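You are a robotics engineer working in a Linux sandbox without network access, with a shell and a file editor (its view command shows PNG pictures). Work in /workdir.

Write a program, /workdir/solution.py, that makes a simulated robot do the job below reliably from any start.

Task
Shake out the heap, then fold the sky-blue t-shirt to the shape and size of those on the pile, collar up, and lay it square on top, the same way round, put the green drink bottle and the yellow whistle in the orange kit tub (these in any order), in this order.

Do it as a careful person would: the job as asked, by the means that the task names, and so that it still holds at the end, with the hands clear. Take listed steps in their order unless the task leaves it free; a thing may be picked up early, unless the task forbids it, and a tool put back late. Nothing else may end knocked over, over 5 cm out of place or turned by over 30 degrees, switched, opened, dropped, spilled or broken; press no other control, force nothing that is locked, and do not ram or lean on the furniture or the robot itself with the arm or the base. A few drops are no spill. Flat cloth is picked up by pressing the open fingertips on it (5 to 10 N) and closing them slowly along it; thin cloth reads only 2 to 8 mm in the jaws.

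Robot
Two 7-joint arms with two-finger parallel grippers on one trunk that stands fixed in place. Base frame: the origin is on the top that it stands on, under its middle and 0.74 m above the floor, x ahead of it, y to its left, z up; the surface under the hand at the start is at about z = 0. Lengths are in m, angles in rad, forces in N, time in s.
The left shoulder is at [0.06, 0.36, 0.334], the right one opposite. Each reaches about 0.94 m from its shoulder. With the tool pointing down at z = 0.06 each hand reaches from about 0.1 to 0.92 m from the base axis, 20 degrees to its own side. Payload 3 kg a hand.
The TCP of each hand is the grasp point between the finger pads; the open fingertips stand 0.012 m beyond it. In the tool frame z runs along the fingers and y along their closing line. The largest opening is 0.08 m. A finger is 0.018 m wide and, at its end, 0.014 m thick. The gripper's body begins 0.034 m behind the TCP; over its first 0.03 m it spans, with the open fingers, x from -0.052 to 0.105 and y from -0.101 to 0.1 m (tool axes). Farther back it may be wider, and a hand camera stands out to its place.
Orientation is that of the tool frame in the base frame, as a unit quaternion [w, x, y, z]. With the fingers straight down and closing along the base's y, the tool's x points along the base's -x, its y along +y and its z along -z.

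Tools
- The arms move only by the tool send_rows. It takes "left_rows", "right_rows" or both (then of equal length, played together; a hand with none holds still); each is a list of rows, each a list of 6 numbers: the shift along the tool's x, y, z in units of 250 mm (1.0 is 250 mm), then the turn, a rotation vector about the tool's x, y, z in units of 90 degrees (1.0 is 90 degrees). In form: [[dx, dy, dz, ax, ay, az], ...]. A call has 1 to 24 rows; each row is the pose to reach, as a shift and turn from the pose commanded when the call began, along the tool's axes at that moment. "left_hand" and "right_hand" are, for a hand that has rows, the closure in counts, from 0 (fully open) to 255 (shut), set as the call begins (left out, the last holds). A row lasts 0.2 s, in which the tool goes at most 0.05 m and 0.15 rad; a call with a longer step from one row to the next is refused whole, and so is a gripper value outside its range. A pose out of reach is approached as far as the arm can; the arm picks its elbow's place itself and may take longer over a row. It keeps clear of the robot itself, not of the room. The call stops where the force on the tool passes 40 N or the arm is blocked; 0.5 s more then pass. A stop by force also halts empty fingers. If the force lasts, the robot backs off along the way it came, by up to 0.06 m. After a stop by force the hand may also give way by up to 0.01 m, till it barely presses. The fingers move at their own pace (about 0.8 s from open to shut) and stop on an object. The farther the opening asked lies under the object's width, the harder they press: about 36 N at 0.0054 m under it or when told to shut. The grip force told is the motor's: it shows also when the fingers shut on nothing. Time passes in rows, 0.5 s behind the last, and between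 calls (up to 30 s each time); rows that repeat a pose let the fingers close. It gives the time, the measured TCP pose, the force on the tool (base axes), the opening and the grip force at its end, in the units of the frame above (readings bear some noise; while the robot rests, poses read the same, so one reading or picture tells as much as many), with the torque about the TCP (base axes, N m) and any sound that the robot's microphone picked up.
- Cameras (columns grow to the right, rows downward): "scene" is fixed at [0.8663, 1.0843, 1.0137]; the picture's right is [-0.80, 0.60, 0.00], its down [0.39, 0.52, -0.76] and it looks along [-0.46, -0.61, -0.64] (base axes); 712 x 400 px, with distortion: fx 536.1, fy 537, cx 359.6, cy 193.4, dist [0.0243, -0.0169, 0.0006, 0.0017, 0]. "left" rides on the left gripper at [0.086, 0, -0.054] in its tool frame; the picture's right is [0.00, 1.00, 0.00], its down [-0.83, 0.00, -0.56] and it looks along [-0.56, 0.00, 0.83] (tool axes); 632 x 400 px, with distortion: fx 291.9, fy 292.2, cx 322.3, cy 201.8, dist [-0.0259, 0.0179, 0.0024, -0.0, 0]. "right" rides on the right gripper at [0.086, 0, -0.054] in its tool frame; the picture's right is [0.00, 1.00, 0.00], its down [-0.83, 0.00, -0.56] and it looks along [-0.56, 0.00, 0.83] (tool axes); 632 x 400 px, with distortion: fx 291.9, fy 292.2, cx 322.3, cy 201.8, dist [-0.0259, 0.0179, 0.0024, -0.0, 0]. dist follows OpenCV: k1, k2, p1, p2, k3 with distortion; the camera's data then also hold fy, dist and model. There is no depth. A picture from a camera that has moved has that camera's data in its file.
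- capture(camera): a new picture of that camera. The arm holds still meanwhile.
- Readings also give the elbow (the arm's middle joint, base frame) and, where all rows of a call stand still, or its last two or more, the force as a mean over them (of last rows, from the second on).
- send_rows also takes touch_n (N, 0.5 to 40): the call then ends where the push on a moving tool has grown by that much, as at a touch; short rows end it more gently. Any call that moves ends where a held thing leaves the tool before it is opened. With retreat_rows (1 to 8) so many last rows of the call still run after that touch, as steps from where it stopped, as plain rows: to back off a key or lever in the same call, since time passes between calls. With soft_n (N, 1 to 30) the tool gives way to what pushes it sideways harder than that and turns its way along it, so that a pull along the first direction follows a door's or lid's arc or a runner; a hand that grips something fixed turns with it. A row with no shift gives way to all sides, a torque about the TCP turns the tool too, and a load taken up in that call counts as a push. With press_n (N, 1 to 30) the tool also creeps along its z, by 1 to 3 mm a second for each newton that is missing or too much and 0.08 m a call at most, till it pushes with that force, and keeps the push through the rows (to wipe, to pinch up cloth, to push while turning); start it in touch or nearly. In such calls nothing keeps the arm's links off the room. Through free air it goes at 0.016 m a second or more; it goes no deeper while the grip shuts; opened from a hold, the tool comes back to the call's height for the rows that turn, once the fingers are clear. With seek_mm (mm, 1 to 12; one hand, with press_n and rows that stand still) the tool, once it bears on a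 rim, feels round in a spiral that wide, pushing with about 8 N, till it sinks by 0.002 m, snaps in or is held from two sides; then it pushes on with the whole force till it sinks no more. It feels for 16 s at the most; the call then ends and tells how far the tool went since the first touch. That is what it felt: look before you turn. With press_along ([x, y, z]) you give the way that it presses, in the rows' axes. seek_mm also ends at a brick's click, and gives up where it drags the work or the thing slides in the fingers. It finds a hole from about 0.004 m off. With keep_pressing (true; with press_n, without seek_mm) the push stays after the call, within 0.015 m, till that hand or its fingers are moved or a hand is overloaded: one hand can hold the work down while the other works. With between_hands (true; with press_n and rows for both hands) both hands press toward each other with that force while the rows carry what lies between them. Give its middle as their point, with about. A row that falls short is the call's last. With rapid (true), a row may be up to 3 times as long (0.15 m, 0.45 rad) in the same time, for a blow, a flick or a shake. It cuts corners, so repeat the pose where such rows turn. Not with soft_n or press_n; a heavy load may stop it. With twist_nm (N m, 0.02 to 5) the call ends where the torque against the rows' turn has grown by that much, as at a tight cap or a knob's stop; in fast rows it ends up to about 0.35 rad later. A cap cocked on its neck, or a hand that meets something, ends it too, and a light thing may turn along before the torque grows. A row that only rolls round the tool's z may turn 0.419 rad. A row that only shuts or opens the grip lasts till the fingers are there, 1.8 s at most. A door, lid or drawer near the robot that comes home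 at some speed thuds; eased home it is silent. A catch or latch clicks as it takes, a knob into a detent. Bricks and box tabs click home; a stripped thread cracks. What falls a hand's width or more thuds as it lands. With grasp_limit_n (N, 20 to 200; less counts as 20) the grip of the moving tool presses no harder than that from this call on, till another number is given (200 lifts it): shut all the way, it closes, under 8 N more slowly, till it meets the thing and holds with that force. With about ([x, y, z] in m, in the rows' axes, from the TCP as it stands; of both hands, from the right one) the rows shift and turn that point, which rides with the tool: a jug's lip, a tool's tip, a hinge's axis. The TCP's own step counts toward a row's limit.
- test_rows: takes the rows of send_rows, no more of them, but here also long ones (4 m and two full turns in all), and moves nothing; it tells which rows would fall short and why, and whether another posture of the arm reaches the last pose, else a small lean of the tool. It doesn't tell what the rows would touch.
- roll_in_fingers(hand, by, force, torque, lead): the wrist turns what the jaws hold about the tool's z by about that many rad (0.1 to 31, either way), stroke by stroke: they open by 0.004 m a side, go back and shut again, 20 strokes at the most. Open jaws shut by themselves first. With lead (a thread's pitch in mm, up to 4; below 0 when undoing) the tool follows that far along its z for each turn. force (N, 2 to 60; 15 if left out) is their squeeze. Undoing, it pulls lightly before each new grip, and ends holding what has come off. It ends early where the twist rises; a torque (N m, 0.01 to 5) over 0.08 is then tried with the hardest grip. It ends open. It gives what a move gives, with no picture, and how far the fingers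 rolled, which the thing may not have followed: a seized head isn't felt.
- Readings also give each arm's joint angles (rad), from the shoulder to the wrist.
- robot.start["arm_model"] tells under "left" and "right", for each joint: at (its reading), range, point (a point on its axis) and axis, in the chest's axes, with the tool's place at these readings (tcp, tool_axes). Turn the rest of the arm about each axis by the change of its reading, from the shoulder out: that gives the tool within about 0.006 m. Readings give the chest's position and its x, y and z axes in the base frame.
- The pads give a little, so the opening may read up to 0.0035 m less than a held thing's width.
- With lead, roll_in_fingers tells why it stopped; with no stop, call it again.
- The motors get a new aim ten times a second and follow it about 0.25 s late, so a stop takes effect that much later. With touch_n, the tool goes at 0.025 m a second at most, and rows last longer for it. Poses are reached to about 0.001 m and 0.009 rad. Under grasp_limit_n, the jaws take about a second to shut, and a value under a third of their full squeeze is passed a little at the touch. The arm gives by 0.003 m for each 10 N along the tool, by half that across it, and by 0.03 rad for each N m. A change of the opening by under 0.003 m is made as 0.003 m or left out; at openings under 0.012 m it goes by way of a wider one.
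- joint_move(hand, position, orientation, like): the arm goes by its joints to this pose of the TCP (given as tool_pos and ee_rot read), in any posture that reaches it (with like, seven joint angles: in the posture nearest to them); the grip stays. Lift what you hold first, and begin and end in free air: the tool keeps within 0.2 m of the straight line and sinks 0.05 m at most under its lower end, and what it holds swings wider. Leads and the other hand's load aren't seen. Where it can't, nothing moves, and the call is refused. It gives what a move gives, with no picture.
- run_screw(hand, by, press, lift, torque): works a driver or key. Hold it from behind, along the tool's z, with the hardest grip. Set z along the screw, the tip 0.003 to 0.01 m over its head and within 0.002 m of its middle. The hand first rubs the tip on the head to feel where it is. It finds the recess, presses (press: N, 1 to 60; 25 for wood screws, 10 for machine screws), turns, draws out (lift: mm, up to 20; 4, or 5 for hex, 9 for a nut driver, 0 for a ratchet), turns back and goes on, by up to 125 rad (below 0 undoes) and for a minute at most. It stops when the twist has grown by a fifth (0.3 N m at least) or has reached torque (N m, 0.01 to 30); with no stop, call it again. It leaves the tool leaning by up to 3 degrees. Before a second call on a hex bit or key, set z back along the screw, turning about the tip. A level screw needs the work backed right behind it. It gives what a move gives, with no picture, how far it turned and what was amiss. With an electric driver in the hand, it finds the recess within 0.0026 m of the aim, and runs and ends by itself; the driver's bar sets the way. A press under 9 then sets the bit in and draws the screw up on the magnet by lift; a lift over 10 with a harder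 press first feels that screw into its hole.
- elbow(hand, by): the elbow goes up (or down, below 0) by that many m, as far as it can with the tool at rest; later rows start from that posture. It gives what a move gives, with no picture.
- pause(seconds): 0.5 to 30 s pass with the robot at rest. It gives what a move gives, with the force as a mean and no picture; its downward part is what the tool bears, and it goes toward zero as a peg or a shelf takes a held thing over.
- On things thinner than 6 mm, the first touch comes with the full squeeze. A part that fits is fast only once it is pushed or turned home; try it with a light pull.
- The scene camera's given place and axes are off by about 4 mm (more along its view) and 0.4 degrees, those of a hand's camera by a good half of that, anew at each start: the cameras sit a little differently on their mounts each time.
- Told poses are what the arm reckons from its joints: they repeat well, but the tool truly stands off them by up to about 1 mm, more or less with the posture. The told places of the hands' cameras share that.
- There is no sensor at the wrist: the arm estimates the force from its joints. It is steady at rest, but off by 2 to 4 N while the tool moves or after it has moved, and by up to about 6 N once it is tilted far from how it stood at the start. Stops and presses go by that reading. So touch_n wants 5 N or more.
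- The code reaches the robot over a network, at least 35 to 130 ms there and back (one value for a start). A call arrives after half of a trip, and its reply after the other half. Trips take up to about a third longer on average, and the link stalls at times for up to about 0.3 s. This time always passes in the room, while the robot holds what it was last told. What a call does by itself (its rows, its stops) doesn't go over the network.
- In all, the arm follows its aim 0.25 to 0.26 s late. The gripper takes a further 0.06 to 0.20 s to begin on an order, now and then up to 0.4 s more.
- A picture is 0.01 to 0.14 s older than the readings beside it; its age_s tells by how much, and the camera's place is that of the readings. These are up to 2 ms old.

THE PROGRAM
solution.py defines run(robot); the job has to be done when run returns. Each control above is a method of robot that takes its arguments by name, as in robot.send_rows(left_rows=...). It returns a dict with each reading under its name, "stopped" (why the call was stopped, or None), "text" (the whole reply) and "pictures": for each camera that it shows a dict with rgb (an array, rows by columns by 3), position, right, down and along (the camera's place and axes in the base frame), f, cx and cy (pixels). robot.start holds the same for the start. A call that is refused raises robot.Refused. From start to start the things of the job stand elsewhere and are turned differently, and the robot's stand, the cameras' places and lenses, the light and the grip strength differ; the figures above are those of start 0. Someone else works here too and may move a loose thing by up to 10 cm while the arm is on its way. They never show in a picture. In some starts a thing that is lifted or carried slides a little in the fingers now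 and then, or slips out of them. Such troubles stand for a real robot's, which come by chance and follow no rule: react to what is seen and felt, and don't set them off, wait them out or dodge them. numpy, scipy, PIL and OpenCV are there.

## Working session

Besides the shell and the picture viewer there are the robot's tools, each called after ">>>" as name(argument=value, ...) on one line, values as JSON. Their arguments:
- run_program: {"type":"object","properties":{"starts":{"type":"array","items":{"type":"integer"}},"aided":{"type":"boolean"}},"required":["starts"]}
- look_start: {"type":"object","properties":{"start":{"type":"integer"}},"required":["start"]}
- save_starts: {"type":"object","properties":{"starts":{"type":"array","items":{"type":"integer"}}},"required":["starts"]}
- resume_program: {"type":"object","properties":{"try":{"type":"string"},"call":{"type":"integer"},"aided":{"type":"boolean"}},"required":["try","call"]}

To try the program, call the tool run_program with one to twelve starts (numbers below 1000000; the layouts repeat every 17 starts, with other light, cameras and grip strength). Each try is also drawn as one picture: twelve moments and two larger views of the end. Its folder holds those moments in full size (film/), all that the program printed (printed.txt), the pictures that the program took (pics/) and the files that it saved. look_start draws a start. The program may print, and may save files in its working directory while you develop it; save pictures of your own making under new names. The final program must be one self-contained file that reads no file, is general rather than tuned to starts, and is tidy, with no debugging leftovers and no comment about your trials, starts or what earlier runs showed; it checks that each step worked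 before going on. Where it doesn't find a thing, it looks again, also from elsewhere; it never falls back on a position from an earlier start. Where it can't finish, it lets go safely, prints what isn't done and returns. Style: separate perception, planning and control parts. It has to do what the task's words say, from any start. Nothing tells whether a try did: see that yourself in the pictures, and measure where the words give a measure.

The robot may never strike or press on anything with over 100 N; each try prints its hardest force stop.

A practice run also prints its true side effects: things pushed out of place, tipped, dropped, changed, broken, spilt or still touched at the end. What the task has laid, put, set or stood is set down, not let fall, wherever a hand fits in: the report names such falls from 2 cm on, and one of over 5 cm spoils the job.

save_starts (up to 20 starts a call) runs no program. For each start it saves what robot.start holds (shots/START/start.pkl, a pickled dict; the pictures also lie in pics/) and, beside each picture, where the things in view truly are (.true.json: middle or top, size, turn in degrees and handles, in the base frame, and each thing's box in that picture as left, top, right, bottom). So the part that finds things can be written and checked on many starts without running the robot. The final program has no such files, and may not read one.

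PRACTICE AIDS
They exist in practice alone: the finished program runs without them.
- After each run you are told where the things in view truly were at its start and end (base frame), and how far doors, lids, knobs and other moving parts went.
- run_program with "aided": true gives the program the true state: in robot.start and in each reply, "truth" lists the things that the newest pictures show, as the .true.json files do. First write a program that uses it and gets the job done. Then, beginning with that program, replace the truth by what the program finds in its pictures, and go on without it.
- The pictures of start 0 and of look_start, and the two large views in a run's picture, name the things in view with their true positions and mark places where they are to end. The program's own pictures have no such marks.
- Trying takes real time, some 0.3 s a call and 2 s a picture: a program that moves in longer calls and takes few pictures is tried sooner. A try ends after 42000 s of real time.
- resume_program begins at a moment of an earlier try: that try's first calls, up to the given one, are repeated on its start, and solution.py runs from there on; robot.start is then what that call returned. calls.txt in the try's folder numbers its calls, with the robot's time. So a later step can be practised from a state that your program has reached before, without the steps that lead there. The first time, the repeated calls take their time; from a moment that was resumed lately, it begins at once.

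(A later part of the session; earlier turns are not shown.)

```bash
cd /workdir/dev; cat src/6_job.py
```

```text
# =============================================================================
# The job
# =============================================================================

Kit = namedtuple("Kit", "name materials least_area find widths opening z_in_tub")
BOTTLE = Kit("bottle", ("green", "white"), 2e-4, find_bottle, (0.03, 0.062), FULL_GAP, TUB_RIM)
WHISTLE = Kit("whistle", ("yellow",), 1.5e-4, find_whistle, (0.008, 0.052), 0.046, 0.025)


class Eyes:
    """Looks for the things, from other places too if need be."""

    ASIDE = ((0, 0), (-0.04, 0.05), (0.04, -0.05))

    def __init__(self, arms):
        self.arms, self.table = arms, None

    def survey(self, shift=(0, 0)):
        cameras = {"left": (0.33, 0.36, 0.62), "right": (0.33, -0.30, 0.62)}
        self.arms.travel({hand: eye_waypoint(hand, np.add(cameras[hand], at(shift, 0))) for hand in HANDS}, FULL_GAP)
        self.table = TableMap([self.arms.picture(hand) for hand in HANDS])

    def _search(self, name, material, least_area, inspect, near=None):
        """Find a thing on the map, then inspect it from close by."""
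        for attempt, shift in enumerate(self.ASIDE * 2):
            if attempt:
                self.survey(shift)
            spot = self.table.spot(material, least_area) if near is None or attempt else near
            found = None if spot is None else inspect(spot + shift)
            if found is not None:
                return found
        raise Trouble(f"the {name} cannot be found")

    def pile(self, near=None):
        return self._search("pile", "white", 0.008, lambda spot: find_pile(self.arms.look(spot, 0.45), spot), near)

    def pile_middle(self, near):
        for shift in self.ASIDE:
            middle = find_pile_middle(self.arms.look(near + shift, 0.45), near)
            if middle is not None:
                return middle
        raise Trouble("the pile cannot be found")

    def tub(self):
        return self._search("tub", "orange", 0.004, lambda spot: find_tub(self.arms.look(spot, 0.45), spot))

    def item(self, kit, near=None):
        return self._search(kit.name, kit.materials[0], kit.least_area,
                            lambda spot: kit.find(self.arms.look(spot, 0.42), spot), near)

    def shirt(self, near=None, height=0.66, z=0.003):
        def inspect(spot):
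            shirt = find_shirt(self.arms.look(spot, height), spot, z)
            if shirt is not None and not shirt.whole:
                shirt = find_shirt(self.arms.look(shirt.centre, height + 0.06), shirt.centre, z)
            return shirt if shirt is not None and shirt.whole else None

        return self._search("shirt", "shirt", 0.008, inspect, near)


class PileWork:
    """Pushes the pile's board within reach of both hands, and back to where it stood."""

    def __init__(self, arms, eyes):
        self.arms, self.eyes = arms, eyes
        self.box, self.home = eyes.pile(), None

    def working_frame(self):
        return self.box.frame.shifted(*plan_pile_shift(self.eyes.table, self.box.frame))

    def bring(self):
        for _ in range(6):
            self.box = self.eyes.pile(self.box.frame.origin)
            self.home = self.home or self.box.frame
            shift = plan_pile_shift(self.eyes.table, self._board())
            if not shift.any():
                return self.box
            self._push(shift * ([0, 1] if shift[1] else [1, 0]))
        raise Trouble("the pile does not come within reach of both hands")

    def put_back(self):
        if self.home is None:
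            return
        # A board that stood right by an arm's base is not pushed quite as close to it again.
        from_base = min((self.home.origin - shoulder for shoulder in SHOULDER.values()), key=norm)
        aim = self.home.origin + unit(from_base) * np.clip(0.3 - norm(from_base), 0, 0.012)
        for _ in range(7):
            shift = self._board().local(aim)
            if np.abs(shift).max() < 0.015:
                return
            self._push(shift * ([1, 0] if abs(shift[0]) >= 0.015 else [0, 1]))
            self._note(self.eyes.pile_middle(self.box.frame.origin))
        raise Trouble("the pile's board cannot be pushed back")

    def _board(self):
        return Frame(self.box.frame.origin, self.home.angle)

    def _note(self, middle):
        self.box = Box(Frame(middle, self.box.frame.angle), self.box.size)

    def _push(self, step):
        if self.arms.push(*plan_push(self._board(), step)):
            self._note(self._board().world(step))


class ShirtWork:
    """Shakes out, folds and stacks the shirt."""

    def __init__(self, arms, eyes, pile):
        self.arms, self.eyes, self.pile = arms, eyes, pile
        self.table = eyes.table
        self.way_round = pile.working_frame()
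        self.site = plan_folding_site(self.table, self.way_round)
        self.shakes, self.folded = 0, None

    def do(self):
        for attempts_left in (3, 2, 1, 0):
            try:
                self.fold(*self.spread())
                self.stack()
                return
            except Spoilt as spoilt:
                if not attempts_left:
                    raise Trouble(f"the shirt does not come out neatly ({spoilt})") from None
                print("Starting on the shirt again, as", spoilt)
                if self.folded is not None:
                    self._unfold()
                self.pile.put_back()
                self.eyes.survey()

    # --- Spreading ---

    def spread(self):
        """Get the shirt to lie flat, back up, on the folding site."""
        near, hem_lays = None, 0
        for _ in range(14):
            shirt = self.eyes.shirt(near, 0.66 if self.shakes else 0.45)
            corners, near = find_hem(shirt) if self.shakes else None, None
            if corners is not None:
                front_up = shows_print(shirt, hem_frame(corners))
                if not front_up:
                    frame = fit_flat_shirt(shirt, hem_frame(corners))
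                    if frame is not None and np.abs(frame.world(SHIRT_BODY) - self.site.world(SHIRT_BODY)).max() < 0.045:
                        return frame, shirt
                    hem_lays += 1
                    # What three lays by the hem have not put right takes another kind of shake.
                    near = self._lay_by_hem(corners) if hem_lays % 4 else self._shake_out(shirt)
                if near is None:
                    near = self._lay_by_side(shirt, corners, front_up)
            if near is None:
                near = self._shake_out(shirt)
        raise Trouble("the shirt does not come to lie flat")

    def _shake_out(self, shirt):
        """Shake the shirt out by two of its corners; returns where it then lies."""
        for corners in neighbouring_corners(shirt) * (self.shakes % 2) + [farthest_corners(shirt)]:
            points = shared(*(corner + 0.03 * inward for corner, inward in corners))
            if grasp_margin(self.table, points, ANY_TURN) > 0:
                break
        else:
            return self._drag(corners)
        site = plan_first_site(self.table, self.way_round)
        apart = min(pair_line(points)[2], 0.4), WIDEST_SPAN
        stages = plan_lay(self.table, points, ANY_TURN, SLEEVE_LAY, hands_across(site), site, apart, 0.03)
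        if not self._pinch_both(stages[0], HEAP_GAP):
            return shirt.centre
        self._hang_and_lay(*stages[1:])
        self.arms.let_go(HANDS)
        self.shakes += 1
        return site.world([0, 0.16])

    def _drag(self, corners):
        hand, way = plan_heap_drag(self.table, corners)
        held = self.arms.pinch({hand: way[0]}, HEAP_GAP) and self.arms.move({hand: way[1:]})
        self.arms.let_go([hand])
        return way[-4 if held else 0][:2]

    def _lay_by_hem(self, corners):
        """Lay the shirt on the folding site by its hem; returns where it then lies, or None if out of reach."""
        hem, hands = hem_frame(corners), hands_across(self.site)
        sides = dict(zip(hands, (-1, 1)))
        points = {hand: corner + CORNER_INSET * hem.along - sides[hand] * pinch_depth() * hem.across
                  for hand, corner in zip(hands, corners)}
        if grasp_margin(self.table, points, ABREAST) < -0.02:
            return None
        apart = max(pair_line(points)[2], 2 * HEM_HOLD - 0.012)
        stages = plan_lay(self.table, points, ABREAST, HEM_LAY, hands, self.site, (apart, apart), TIP + COMB_HEIGHT + LAYER)
        if not self._pinch_both(stages[0], PINCH_GAP, {hand: -side * hem.across for hand, side in sides.items()}):
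            return hem.world([0, 0.2])
        self._hang_and_lay(*stages[1:])
        self.arms.comb_off({hand: side * self.site.across for hand, side in sides.items()})
        return self.site.world([0, 0.2])

    def _lay_by_side(self, shirt, corners, front_up):
        """Turn the shirt over or round by one side; returns where it then lies, or None if out of reach."""
        hem = hem_frame(corners)
        plan = plan_side_lay(self.table, self.way_round, hem, front_up)
        if plan is None:
            return None
        side, hands, lay, site = plan
        corner, armpit = corners[(side + 1) // 2], hem.world(SIDE_LAYS[side].holds[1])
        points = dict(zip(hands, (corner + CORNER_INSET * hem.along - side * pinch_depth() * hem.across,
                                  shirt.nearest_inside(armpit, 0.015))))
        apart = pair_line(points)[2]
        stages = plan_lay(self.table, points, FACING + (np.pi,), lay, hands, site, (apart, apart), TIP + COMB_HEIGHT + LAYER)
        if not self._pinch_both(stages[0], PINCH_GAP, dict.fromkeys(hands, -side * hem.across)):
            return hem.world([0, 0.2])
        self._hang_and_lay(*stages[1:])
        self.arms.comb_off(dict.fromkeys(hands, site.world(lay.travel) - site.origin))
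        return site.world([0, 0.18])

    def _pinch_both(self, ways, *how):
        """Both hands take cloth where their ways begin, or neither does."""
        if self.arms.pinch({hand: way[0] for hand, way in ways.items()}, *how):
            return True
        self.arms.let_go(HANDS)
        return False

    def _hang_and_lay(self, lift, stretch, lay):
        """Lift the held shirt, draw it taut, shake it and lay it; what has slipped is trailed down too."""
        arms = self.arms
        lifted = arms.move(lift, FAST) and arms.holds(HANDS)
        if lifted and norm(stretch["left"][0] - lift["left"][-1]) > 0.005:
            arms.move(stretch, 0.025, touch_n=6)
            lay = narrowed(lay, norm(arms.place["left"][:2] - arms.place["right"][:2]) - 0.018)
        else:
            lay = narrowed(lay, norm(lift["left"][-1][:2] - lift["right"][-1][:2]))
        if not (lifted and arms.move(lay, [FAST] * 5 + [LAY_SPEED, STEADY])):
            if not arms.move({hand: way[-2:] for hand, way in lay.items()}):
                arms.set_down(HANDS)

    # --- Folding ---

    def fold(self, frame, shirt):
        """Fold both sides in and the collar end over the hem."""
        crease = self.pile.box.size[0] / 2 - SIDE_BEND
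        for side, layers in zip((1, -1), FLAP_LAYERS):
            ways = plan_side_fold(self.table, frame, side, side_points(self.table, shirt, frame, side), crease, layers)
            self._turn_over(ways, PINCH_GAP, -side * frame.across, LIGHT_GIVE)
            self.arms.comb_off(dict.fromkeys(HANDS, -side * frame.across), FLAP_COMB, FLAP_RISE)
            shirt = self.eyes.shirt(frame.world([0, 0.2]), z=0.005)
            frame = fit_folded_side(shirt, frame, side * (crease + 0.002))
            if frame is None or np.percentile(side * frame.local(shirt.points)[:, 0], 99.8) > crease + 0.025:
                raise Spoilt("a side is not folded in")
        strip = bounding_box(shirt, frame.angle)
        shoulders, crease = end_points(shirt, strip), strip.size[1] / 2 - CROSS_CREASE
        if shoulders is None:
            raise Spoilt("the shoulders are not square")
        self._turn_over(plan_cross_fold(strip.frame, shoulders, crease), THICK_GAP, -strip.frame.along, FIRM_GIVE)
        self.arms.let_go(HANDS)
        self.folded = strip.frame.shifted(0, crease - CROSS_CREASE / 2)

    def _turn_over(self, ways, gap, direction, give):
        if not any(self._pinch_both(ways, gap, dict.fromkeys(ways, direction), give) for _ in range(2)):
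            raise Spoilt("an edge does not come into the fingers")
        if not self.arms.move({hand: way[1:] for hand, way in ways.items()}, FOLD_SPEED):
            self.arms.set_down(ways)
            raise Spoilt("an edge has slipped out of the fingers")

    # --- Stacking ---

    def stack(self):
        """Hang the folded shirt by the corners of its fold, trail it down on the pile, and check how it lies."""
        pile = self.pile.bring()
        ways = self._take_by_fold(pile)
        self.folded = pile.frame
        if self.arms.move({hand: way[1:] for hand, way in ways.items()}, [0.15] + [STEADY] * 4 + [0.15, CARRY_SPEED, 0.08]):
            self.arms.let_go(HANDS)
        else:
            self.arms.set_down(HANDS)
        fault = stack_fault(self.eyes.shirt(pile.frame.origin, 0.45, PILE_TOP + 0.012), pile)
        if fault:
            raise Spoilt(fault)

    def _take_by_fold(self, pile):
        """Returns the ways on which the hands then carry the shirt."""
        for _ in range(3):
            shirt = self.eyes.shirt(self.folded.origin, 0.42, 0.008)
            package = bounding_box(shirt, self.folded.angle)
            edges = end_points(shirt, package)
            if edges is None or np.abs(package.size - [pile.size[0], CROSS_CREASE - 0.015]).max() > 0.04:
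                raise Spoilt("the last fold is askew")
            ways = plan_carry(self.table, package.frame, edges, pile)
            if self._pinch_both(ways, CARRY_GAP, dict.fromkeys(HANDS, -package.frame.along), FIRM_GIVE):
                return ways
        raise Spoilt("the fold does not come into the fingers")

    def _unfold(self):
        """Take the folded shirt up by its collar, from the table or the pile, and let it down in the open."""
        pile = self.pile.box
        for _ in range(4):
            shirt = self.eyes.shirt(self.folded.origin, 0.45, PILE_TOP / 2)
            collar = shirt.nearest_inside(self.folded.world([0, -0.13]), 0.025)
            on_pile = np.all(np.abs(pile.frame.local(collar)) < pile.size / 2 + 0.02)
            hand, way = plan_unfolding(self.table.with_pile(pile.frame), collar)
            held = self.arms.pinch({hand: way[0]}, HEAP_GAP, give=FIRM_GIVE, support=PILE_TOP * on_pile)
            carried = held and self.arms.move({hand: way[1:]})
            self.arms.set_down([hand])
            if carried:
                self.shakes, self.folded = 0, None
                return
        raise Trouble("the shirt cannot be taken up again")


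class KitWork:
    """Clears the bottle out of the way, and packs the tub."""

    def __init__(self, arms, eyes):
        self.arms, self.eyes = arms, eyes

    def park_bottle(self):
        """Set the bottle aside, so that neither the hands nor the shirt can knock it over."""
        table, tub = self.eyes.table, self.eyes.tub()
        spots = [(table.spot(material, area), distance) for material, area, distance in
                 (("yellow", 1.5e-4, 0.18), ("white", 0.008, 0.6), ("shirt", 0.008, 0.4))]
        keep_off = [(tub.origin, 0.16)] + [(spot, distance) for spot, distance in spots if spot is not None]
        for _ in range(7):
            bottle = self.eyes.item(BOTTLE)
            place = plan_parking(table, bottle.frame.origin, tub.origin, keep_off)
            done = norm(bottle.frame.origin - place) < 0.05 or self._transfer(BOTTLE, bottle, tub, any_way_round(place), 0.0)
            self.eyes.survey()
            if done:
                return
        raise Trouble("the bottle cannot be moved out of the way")

    def pack(self):
        self._put_in_tub(BOTTLE, self._put_in_tub(WHISTLE, None))

    def _put_in_tub(self, kit, whistle):
        """Returns where in the tub the thing is."""
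        for _ in range(8):
            self.eyes.survey()
            tub = self.eyes.tub()
            item = self.eyes.item(kit)
            if np.all(np.abs(tub.local(item.frame.origin)) < TUB_SIZE / 2 - 0.005):
                return item.frame.origin
            done = self._transfer(kit, item, tub, tub_places(tub, item, whistle), TUB_FLOOR)
            if done is None:
                self._transfer(kit, item, tub, any_way_round(self.eyes.table.middle), 0.0)
            spot = spot_in_tub(self.arms.look(tub.origin, 0.45), tub.origin, kit.z_in_tub, kit.materials) if done else None
            if spot is not None:
                return spot
        raise Trouble(f"the {kit.name} does not get into the tub")

    def _transfer(self, kit, item, tub, places, floor):
        """Take a thing to one of the places. True if it was held all the way, None if no hand can do it."""
        arms = self.arms
        transfer = self._feasible(plan_transfers(self.eyes.table, tub, item, kit.opening, places))
        if transfer is None:
            return None
        hand, (grasp, release) = transfer
        arms.travel({hand: grasp + [0, 0, 0.09, 0, 0]}, kit.opening)
        if not shows_at(arms.picture(hand), grasp[:2], item.z, kit.materials):
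            return False
        arms.move({hand: [np.r_[grasp[:2], max(grasp[2] + 0.03, TUB_RIM + TIP + 0.006), grasp[3:]]]})
        if arms.feel_down(hand, *((item.z,) if kit is BOTTLE else (TIP - 0.002, 0.012))):
            arms.move({hand: [arms.shifted(hand, rise=0.003)]})
        arms.squeeze([hand], 0.0)
        width, grasp = arms.gap(hand), arms.place[hand]
        release[2] = floor + grasp[2]
        placed = self._holds(hand, kit) and self._carry(hand, release)
        if not placed and self._holds(hand, kit):
            self._carry(hand, grasp)
        arms.squeeze([hand], width + 0.009 if self._holds(hand, kit) else kit.opening, rows=4)
        arms.move({hand: [arms.shifted(hand, rise=0.07)]})
        return placed

    def _holds(self, hand, kit):
        return kit.widths[0] < self.arms.gap(hand) < kit.widths[1]

    def _carry(self, hand, goal):
        """Carry the held thing just over the tub's rim, and feel its way down. True if it got there."""
        arms = self.arms
        over = goal + [0, 0, TUB_RIM, 0, 0]
        if not arms.move({hand: arms.route(hand, over, over[2] + 0.012)}):
            return False
        arms.feel_down(hand, goal[2] - 0.018)
        return arms.place[hand][2] < goal[2] + 0.024 and arms.gap(hand) > 0.005

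    def _feasible(self, transfers):
        """The first of the transfers that the robot says it can make, trying the best few of each hand."""
        self.arms.travel({})
        tried = dict.fromkeys(HANDS, 0)
        up = [0, 0, 0.09, 0, 0]
        for hand, way in transfers:
            tried[hand] += 1
            if tried[hand] <= 8 and self.arms.can_follow(hand, [way[0] + up, way[0], way[0] + up, way[1] + up, way[1]]):
                return hand, way
        return None


def run(robot):
    arms = Arms(robot)
    eyes = Eyes(arms)
    kit = KitWork(arms, eyes)
    left_to_do = ["the shirt is not folded neatly on the pile", "the pile may be out of its place",
                  "the bottle and the whistle are not both in the tub"]
    try:
        eyes.survey()
        kit.park_bottle()
        pile = PileWork(arms, eyes)
        try:
            ShirtWork(arms, eyes, pile).do()
            left_to_do.pop(0)
        finally:
            arms.set_down([hand for hand in HANDS if arms.holds([hand])])
            pile.put_back()
            left_to_do.pop(-2)
        kit.pack()
    except (Trouble, robot.Refused) as trouble:
        print(f"Not done, since {trouble}: " + "; ".join(left_to_do))
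        arms.set_down(HANDS)
    arms.travel({}, FULL_GAP, insist=False)
```

```bash
cd /workdir/dev; cat src/5_control.py
```

```text
# =============================================================================
# Control
# =============================================================================

ROW_TIME = 0.2
FAST, STEADY, SLOW, CREEP = 0.48, 0.22, 0.1, 0.01       # m/s
REST_POSTURE = [-0.23, -0.6, 0.0, 2.1, 0.0, 0.7, -0.23]


def attitude(hand, way_point):
    """The tool's axes at a waypoint, leaning in or out only as far as the arm's reach asks."""
    point, (yaw, pitch) = way_point[:3], way_point[3:]
    upright = Rotation.from_euler("ZY", [yaw, -pitch]).as_matrix() @ np.diag([-1.0, 1.0, -1.0])
    axis = np.cross(at(unit(point[:2] - SHOULDER[hand]), 0), [0, 0, 1.0])

    def leaning(lean):
        axes = Rotation.from_rotvec(axis * lean).as_matrix() @ upright
        flange = point - 0.207 * axes[:, 2]
        arm = flange - at(SHOULDER[hand], SHOULDER_Z)
        wrist = norm(arm - 0.088 * unit(arm - axes[:, 2] * (arm @ axes[:, 2])))
        return axes, wrist, norm(flange[:2] - SHOULDER[other(hand)])

    lean, (axes, wrist, room) = 0.0, leaning(0.0)
    while (wrist > 0.7 or room < SHOULDER_ROOM - 0.02) and lean < 0.9:
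        lean += 0.01
        axes, wrist, room = leaning(lean)
    # A hand that is pitched to push keeps both fingertips level while it is near the table.
    least = -0.6 if abs(pitch) < 0.25 else max(-0.6, 8 * (0.02 - point[2]))
    while wrist < 0.224 and lean > least and point[2] < 0.36:
        lean -= 0.01
        axes, wrist, room = leaning(lean)
    return axes


def fingertip_dip(hand, way_point, gap):
    """How much lower than those of an upright hand the fingertips reach at a waypoint."""
    return np.abs(attitude(hand, way_point)[2]) @ [0.009, gap / 2 + 0.014, TIP] - TIP


def eye_waypoint(hand, camera, yaw=0.0, lean=0.17):
    """The waypoint that puts the hand's camera at a place, looking down and `lean` ahead."""
    axes = Rotation.from_euler("ZY", [yaw, CAMERA_TILT - lean]).as_matrix() @ np.diag([-1.0, 1.0, -1.0])
    point = np.asarray(camera) - axes @ CAMERA_PLACE
    return within_wrist(hand, [waypoint(point, point[2], yaw, lean - CAMERA_TILT)])[0][0]


class Arms:
    """Moves the two hands along waypoints and takes their pictures."""

    def __init__(self, robot):
        self.robot, self.reading = robot, robot.start
        self.casts, self.aim, self.place = {}, {}, {}
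        for hand in HANDS:
            self._adopt(hand)

    def pose(self, hand):
        w, x, y, z = self.reading[hand + "_ee_rot"]
        return np.array(self.reading[hand + "_tool_pos"], float), Rotation.from_quat([x, y, z, w]).as_matrix()

    def gap(self, hand):
        return self.reading[hand + "_finger_gap"]

    def force(self, hand):
        return np.array(self.reading[hand + "_force"], float)

    def _adopt(self, hand):
        """Carry on from where the hand really is."""
        point, axes = self.aim[hand] = self.pose(hand)
        yaw = bearing(axes[:2, 1]) - np.pi / 2
        pitch = np.arctan2(axes[:2, 2] @ toward(yaw), -axes[2, 2])
        self.place[hand] = within_wrist(hand, [waypoint(point, point[2], yaw, pitch)])[0][0]

    def _poses(self, ways, speeds):
        """Row by row, the waypoint and the pose of each hand."""
        rapid = max(speeds) > 0.245
        most_turn = 0.32 if rapid else 0.13
        place, pose, rows = {h: self.place[h] for h in ways}, {h: self.aim[h] for h in ways}, []
        for k, speed in enumerate(speeds):
            steps = {h: ways[h][k] - place[h] for h in ways}
            if k < len(speeds) - 1 and all(not step.any() for step in steps.values()):
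                continue
            count = max(int(np.ceil(max(norm(s[:3]) / (speed * ROW_TIME), norm(s[3:]) / most_turn, 1) - 1e-6))
                        for s in steps.values())
            for i in range(1, count + 1):
                mid = {h: place[h] + steps[h] * i / count for h in ways}
                turns = {h: Rotation.from_matrix(pose[h][1].T @ attitude(h, mid[h])).as_rotvec() for h in ways}
                parts = max(int(np.ceil(max(norm(turn) / (1.1 * most_turn), 1))) for turn in turns.values())
                for t in np.arange(1, parts + 1) / parts:
                    rows.append({h: (mid[h], (pose[h][0] + t * (mid[h][:3] - pose[h][0]),
                                              pose[h][1] @ Rotation.from_rotvec(t * turns[h]).as_matrix()))
                                 for h in ways})
                pose = {h: rows[-1][h][1] for h in ways}
            place = {h: ways[h][k] for h in ways}
        return rows, rapid

    def _row(self, hand, pose):
        point, axes = self.aim[hand]
        turn = Rotation.from_matrix(axes.T @ pose[1]).as_rotvec()
        return [float(v) for v in np.r_[axes.T @ (pose[0] - point) / 0.25, turn / (np.pi / 2)]]

    def move(self, ways, speed=STEADY, gap=None, **options):
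        """Follow the ways, one speed for all or one for each leg. True if the hands got there."""
        ways = {hand: np.array(way, float) for hand, way in ways.items()}
        rows, rapid = self._poses(ways, np.broadcast_to(speed, len(next(iter(ways.values())))))
        if rapid:
            options["rapid"] = True
        for first in range(0, len(rows), 24):
            chunk = rows[first:first + 24]
            for hand in ways:
                options[hand + "_rows"] = [self._row(hand, row[hand][1]) for row in chunk]
                if gap is not None:
                    options[hand + "_hand"] = int(round(255 * (1 - gap / FULL_GAP)))
            self.reading = self.robot.send_rows(**options)
            arrived = not self.reading["stopped"] and all(self._is_at(h, chunk[-1][h][1]) for h in ways)
            for hand in ways:
                self.place[hand], self.aim[hand] = chunk[-1][hand]
                if not arrived or "press_n" in options:
                    self._adopt(hand)
            if not arrived:
                return False
        return True

    def _is_at(self, hand, pose):
        point, axes = self.pose(hand)
        return norm(point - pose[0]) < 0.012 and Rotation.from_matrix(axes.T @ pose[1]).magnitude() < 0.06

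    def can_follow(self, hand, way):
        """Whether the robot says that the hand alone can follow the way from where it is."""
        rows, _ = self._poses({hand: np.array(way)}, [0.7] * len(way))
        chosen = [rows[int(k)] for k in np.linspace(0, len(rows) - 1, min(len(rows), 24))]
        try:
            reply = self.robot.test_rows(**{hand + "_rows": [self._row(hand, row[hand][1]) for row in chosen]})
        except self.robot.Refused:
            return False
        return "fall short" not in reply["text"]

    def shifted(self, hand, offset=(0, 0), rise=0.0):
        return self.place[hand] + np.r_[offset, rise, 0, 0]

    def raised(self, hand, z=SAFE_Z):
        return self.shifted(hand, rise=max(z - self.place[hand][2], 0))

    def route(self, hand, goal, height=SAFE_Z):
        """Up, round the arm's own base, over the goal and down to it."""
        start, over = self.raised(hand, height), np.r_[goal[:2], max(goal[2], height), goal[3:]]
        between = start + np.array([[0.33], [0.67]]) * (over - start)
        radii = [norm(w[:2] - SHOULDER[hand]) for w in (start, over)]
        for w in between:
            outward = w[:2] - SHOULDER[hand]
            w[:2] = SHOULDER[hand] + unit(outward) * max(norm(outward), min(*radii, 0.4))
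        return np.array([start, *between, over, goal])

    def travel(self, goals, gap=None, insist=True):
        """Take empty hands to waypoints, over everything on the table; a hand with none goes to rest."""
        def go(hands):
            return self.move({hand: self.route(hand, goals[hand]) for hand in hands}, FAST, gap)

        resting = {hand: self.rest_waypoint(hand) for hand in HANDS if hand not in goals}
        goals = {**{h: w for h, w in resting.items() if norm(w - self.place[h]) > 0.02}, **goals}
        for hand in HANDS:
            if np.abs(self.reading[hand + "_joint angles"])[[0, 2]].max() > 1.9:
                self._unwind(hand)
        if not goals or go(list(goals)):
            return
        for attempt in range(2):
            if all([go([hand]) for hand in goals]):
                return
            for hand in HANDS:
                self._unwind(hand)
        if insist:
            raise Trouble("the hands cannot get to where they are needed")

    def _unwind(self, hand):
        """Take an empty hand to its rest, with the elbow straight up."""
        rest = self.rest_waypoint(hand)
        if not self.move({hand: [self.raised(hand, 0.25)]}, FAST):
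            outward = unit(self.place[hand][:2] - SHOULDER[hand])
            self.move({hand: [self.shifted(hand, 0.08 * outward, 0.06), self.shifted(hand, 0.1 * outward, 0.2)]})
        if not self._repose(hand, rest, REST_POSTURE):
            self.move({hand: self.route(hand, rest)}, FAST)

    def _lift_elbow(self, hand):
        """Where the upper arm has swung far round, bring the elbow back over the hand."""
        joints, place = self.reading[hand + "_joint angles"], self.place[hand]
        if abs(joints[2]) > 1.0 and joints[1] < 0 and within_wrist(hand, [place])[1] > 0.5:
            outward = bearing(place[:2] - SHOULDER[hand])
            self._repose(hand, place, [outward, 0, 0, 2.3, 0, 0.8, outward - place[3]])

    def _repose(self, hand, goal, posture):
        """Go to a waypoint by the joints, into about that posture."""
        axes = attitude(hand, goal)
        x, y, z, w = Rotation.from_matrix(axes).as_quat()
        try:
            self.reading = self.robot.joint_move(hand=hand, position=[float(v) for v in goal[:3]], like=[float(v) for v in posture],
                                                 orientation=[float(v) for v in (w, x, y, z)])
        except self.robot.Refused:
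            return False
        if not self._is_at(hand, (goal[:3], axes)):
            self._adopt(hand)
            return False
        self.place[hand], self.aim[hand] = goal, (goal[:3], axes)
        return True

    def rest_waypoint(self, hand):
        return waypoint((0.36, 0.43 * SIDE[hand]), 0.5, 0.0)

    def picture(self, hand):
        view = View(self.robot.capture(camera=hand)["pictures"][hand], self.casts.get(hand))
        self.casts[hand] = view.cast
        return view

    def look(self, point, height):
        """A picture of a place from above, or from as near to that as an arm gets."""
        hand = "left" if point[1] > 0 else "right"
        outward = point[:2] - SHOULDER[hand]
        if outward[0] < 0.15 and SIDE[hand] * outward[1] > 0.15:
            yaw, ahead = bearing(outward), 0.0
        else:
            yaw, ahead = 0.0, max(0.27 - point[0], -0.03)
        eye = eye_waypoint(hand, at(point[:2] + ahead * toward(yaw), height), yaw, 0.13 - np.arctan(ahead / height))
        self.travel({hand: eye}, FULL_GAP, insist=False)
        return self.picture(hand)

    def squeeze(self, hands, gap, shifts=None, rows=5, **options):
        """Set the opening while the hands creep by their shifts."""
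        shifts = shifts or {}
        creep = np.minimum(np.arange(1, rows + 1) / 2, 1)
        ways = {hand: [self.shifted(hand, t * shifts.get(hand, np.zeros(2)) + 1e-4 * (k % 2))
                       for k, t in enumerate(creep)] for hand in hands}
        return self.move(ways, STEADY, gap, **options)

    def hover(self, starts, gap):
        self.travel({hand: np.r_[w[:2], max(w[2] + 0.09, 0.13), w[3:]] for hand, w in starts.items()}, gap)

    def pinch(self, grips, gap, inward=None, give=LIGHT_GIVE, support=0.0):
        """Press the open fingertips on cloth and close them, ending at the waypoints `grips`.

        With `inward`, the inner finger stands still while the outer one sweeps the edge up to it.
        """
        shifts = {hand: inward[hand] * gap / 2 if inward else np.zeros(2) for hand in grips}
        starts = {hand: np.r_[w[:2] - shifts[hand], support + PINCH_Z, w[3:]] for hand, w in grips.items()}
        floors = {hand: w[2] + fingertip_dip(hand, w, gap) for hand, w in starts.items()}
        self.hover(starts, gap)
        for hand in grips:
            self._lift_elbow(hand)
        down = {hand: [np.r_[w[:2], floors[hand] + give - LIGHT_GIVE + rise, w[3:]] for rise in (0.05, 0.02, 0.007, 0)]
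                for hand, w in starts.items()}
        self.move(down, [STEADY, 0.15, 0.05, CREEP])
        if any(self.pose(hand)[0][2] > floors[hand] + 0.04 for hand in grips):
            return False
        for _ in range(3):
            rises = {hand: max(self.pose(hand)[0][2] - give, floors[hand]) - self.place[hand][2] for hand in grips}
            if max(np.abs(list(rises.values()))) < 0.001:
                break
            self.move({hand: [self.shifted(hand, rise=rise)] for hand, rise in rises.items()}, 0.012)
        if not self.squeeze(grips, 0.0, shifts) or any(self.gap(hand) > 0.02 for hand in grips):
            self.squeeze(grips, 0.0, rows=3)
        return self.holds(grips)

    def holds(self, hands):
        return all(0.0012 < self.gap(hand) < 0.025 for hand in hands)

    def comb_off(self, directions, length=COMB_LENGTH, climb=0.0):
        """Open a little and stroke on low, so that the pinched edge is laid out, then lift."""
        ways = {hand: [self.shifted(hand, direction * run, rise) for run, rise in
                       ((0.001, 0), (0.005, 0), (length, climb), (length + 0.008, climb + 0.02))] for hand, direction in directions.items()}
        self.move(ways, [STEADY, STEADY, SLOW, STEADY], COMB_GAP)

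    def let_go(self, hands):
        self.squeeze(hands, 0.04, rows=3)
        self.move({hand: [self.shifted(hand, rise=0.05)] for hand in hands})

    def set_down(self, hands):
        """Bring whatever the hands still hold down to the table and let go of it."""
        if not hands:
            return
        for hand in hands:
            if 0.0012 < self.gap(hand) < 0.062 and self.place[hand][2] > 0.1:
                self.move({hand: [self.shifted(hand, rise=0.1 - self.place[hand][2])]})
        self.let_go(hands)

    def feel_down(self, hand, z, speed=0.025):
        """Lower the hand slowly until it touches something, but not below z."""
        drop = self.place[hand][2] - z
        self.move({hand: [self.shifted(hand, rise=-drop)]}, speed, touch_n=6)
        return bool(self.reading["stopped"])

    def push(self, hand, way):
        """Come down with open fingers where the way starts and push along it. False if something was in the way."""
        start, end = way
        self.hover({hand: start}, FULL_GAP)
        pushed = not self.feel_down(hand, start[2]) and self.move({hand: [end]}, 0.06)
        back = unit(start[:2] - end[:2])
        self.move({hand: [self.shifted(hand, 0.008 * back, 0.004), self.shifted(hand, 0.012 * back, 0.1)]})
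        return pushed
```

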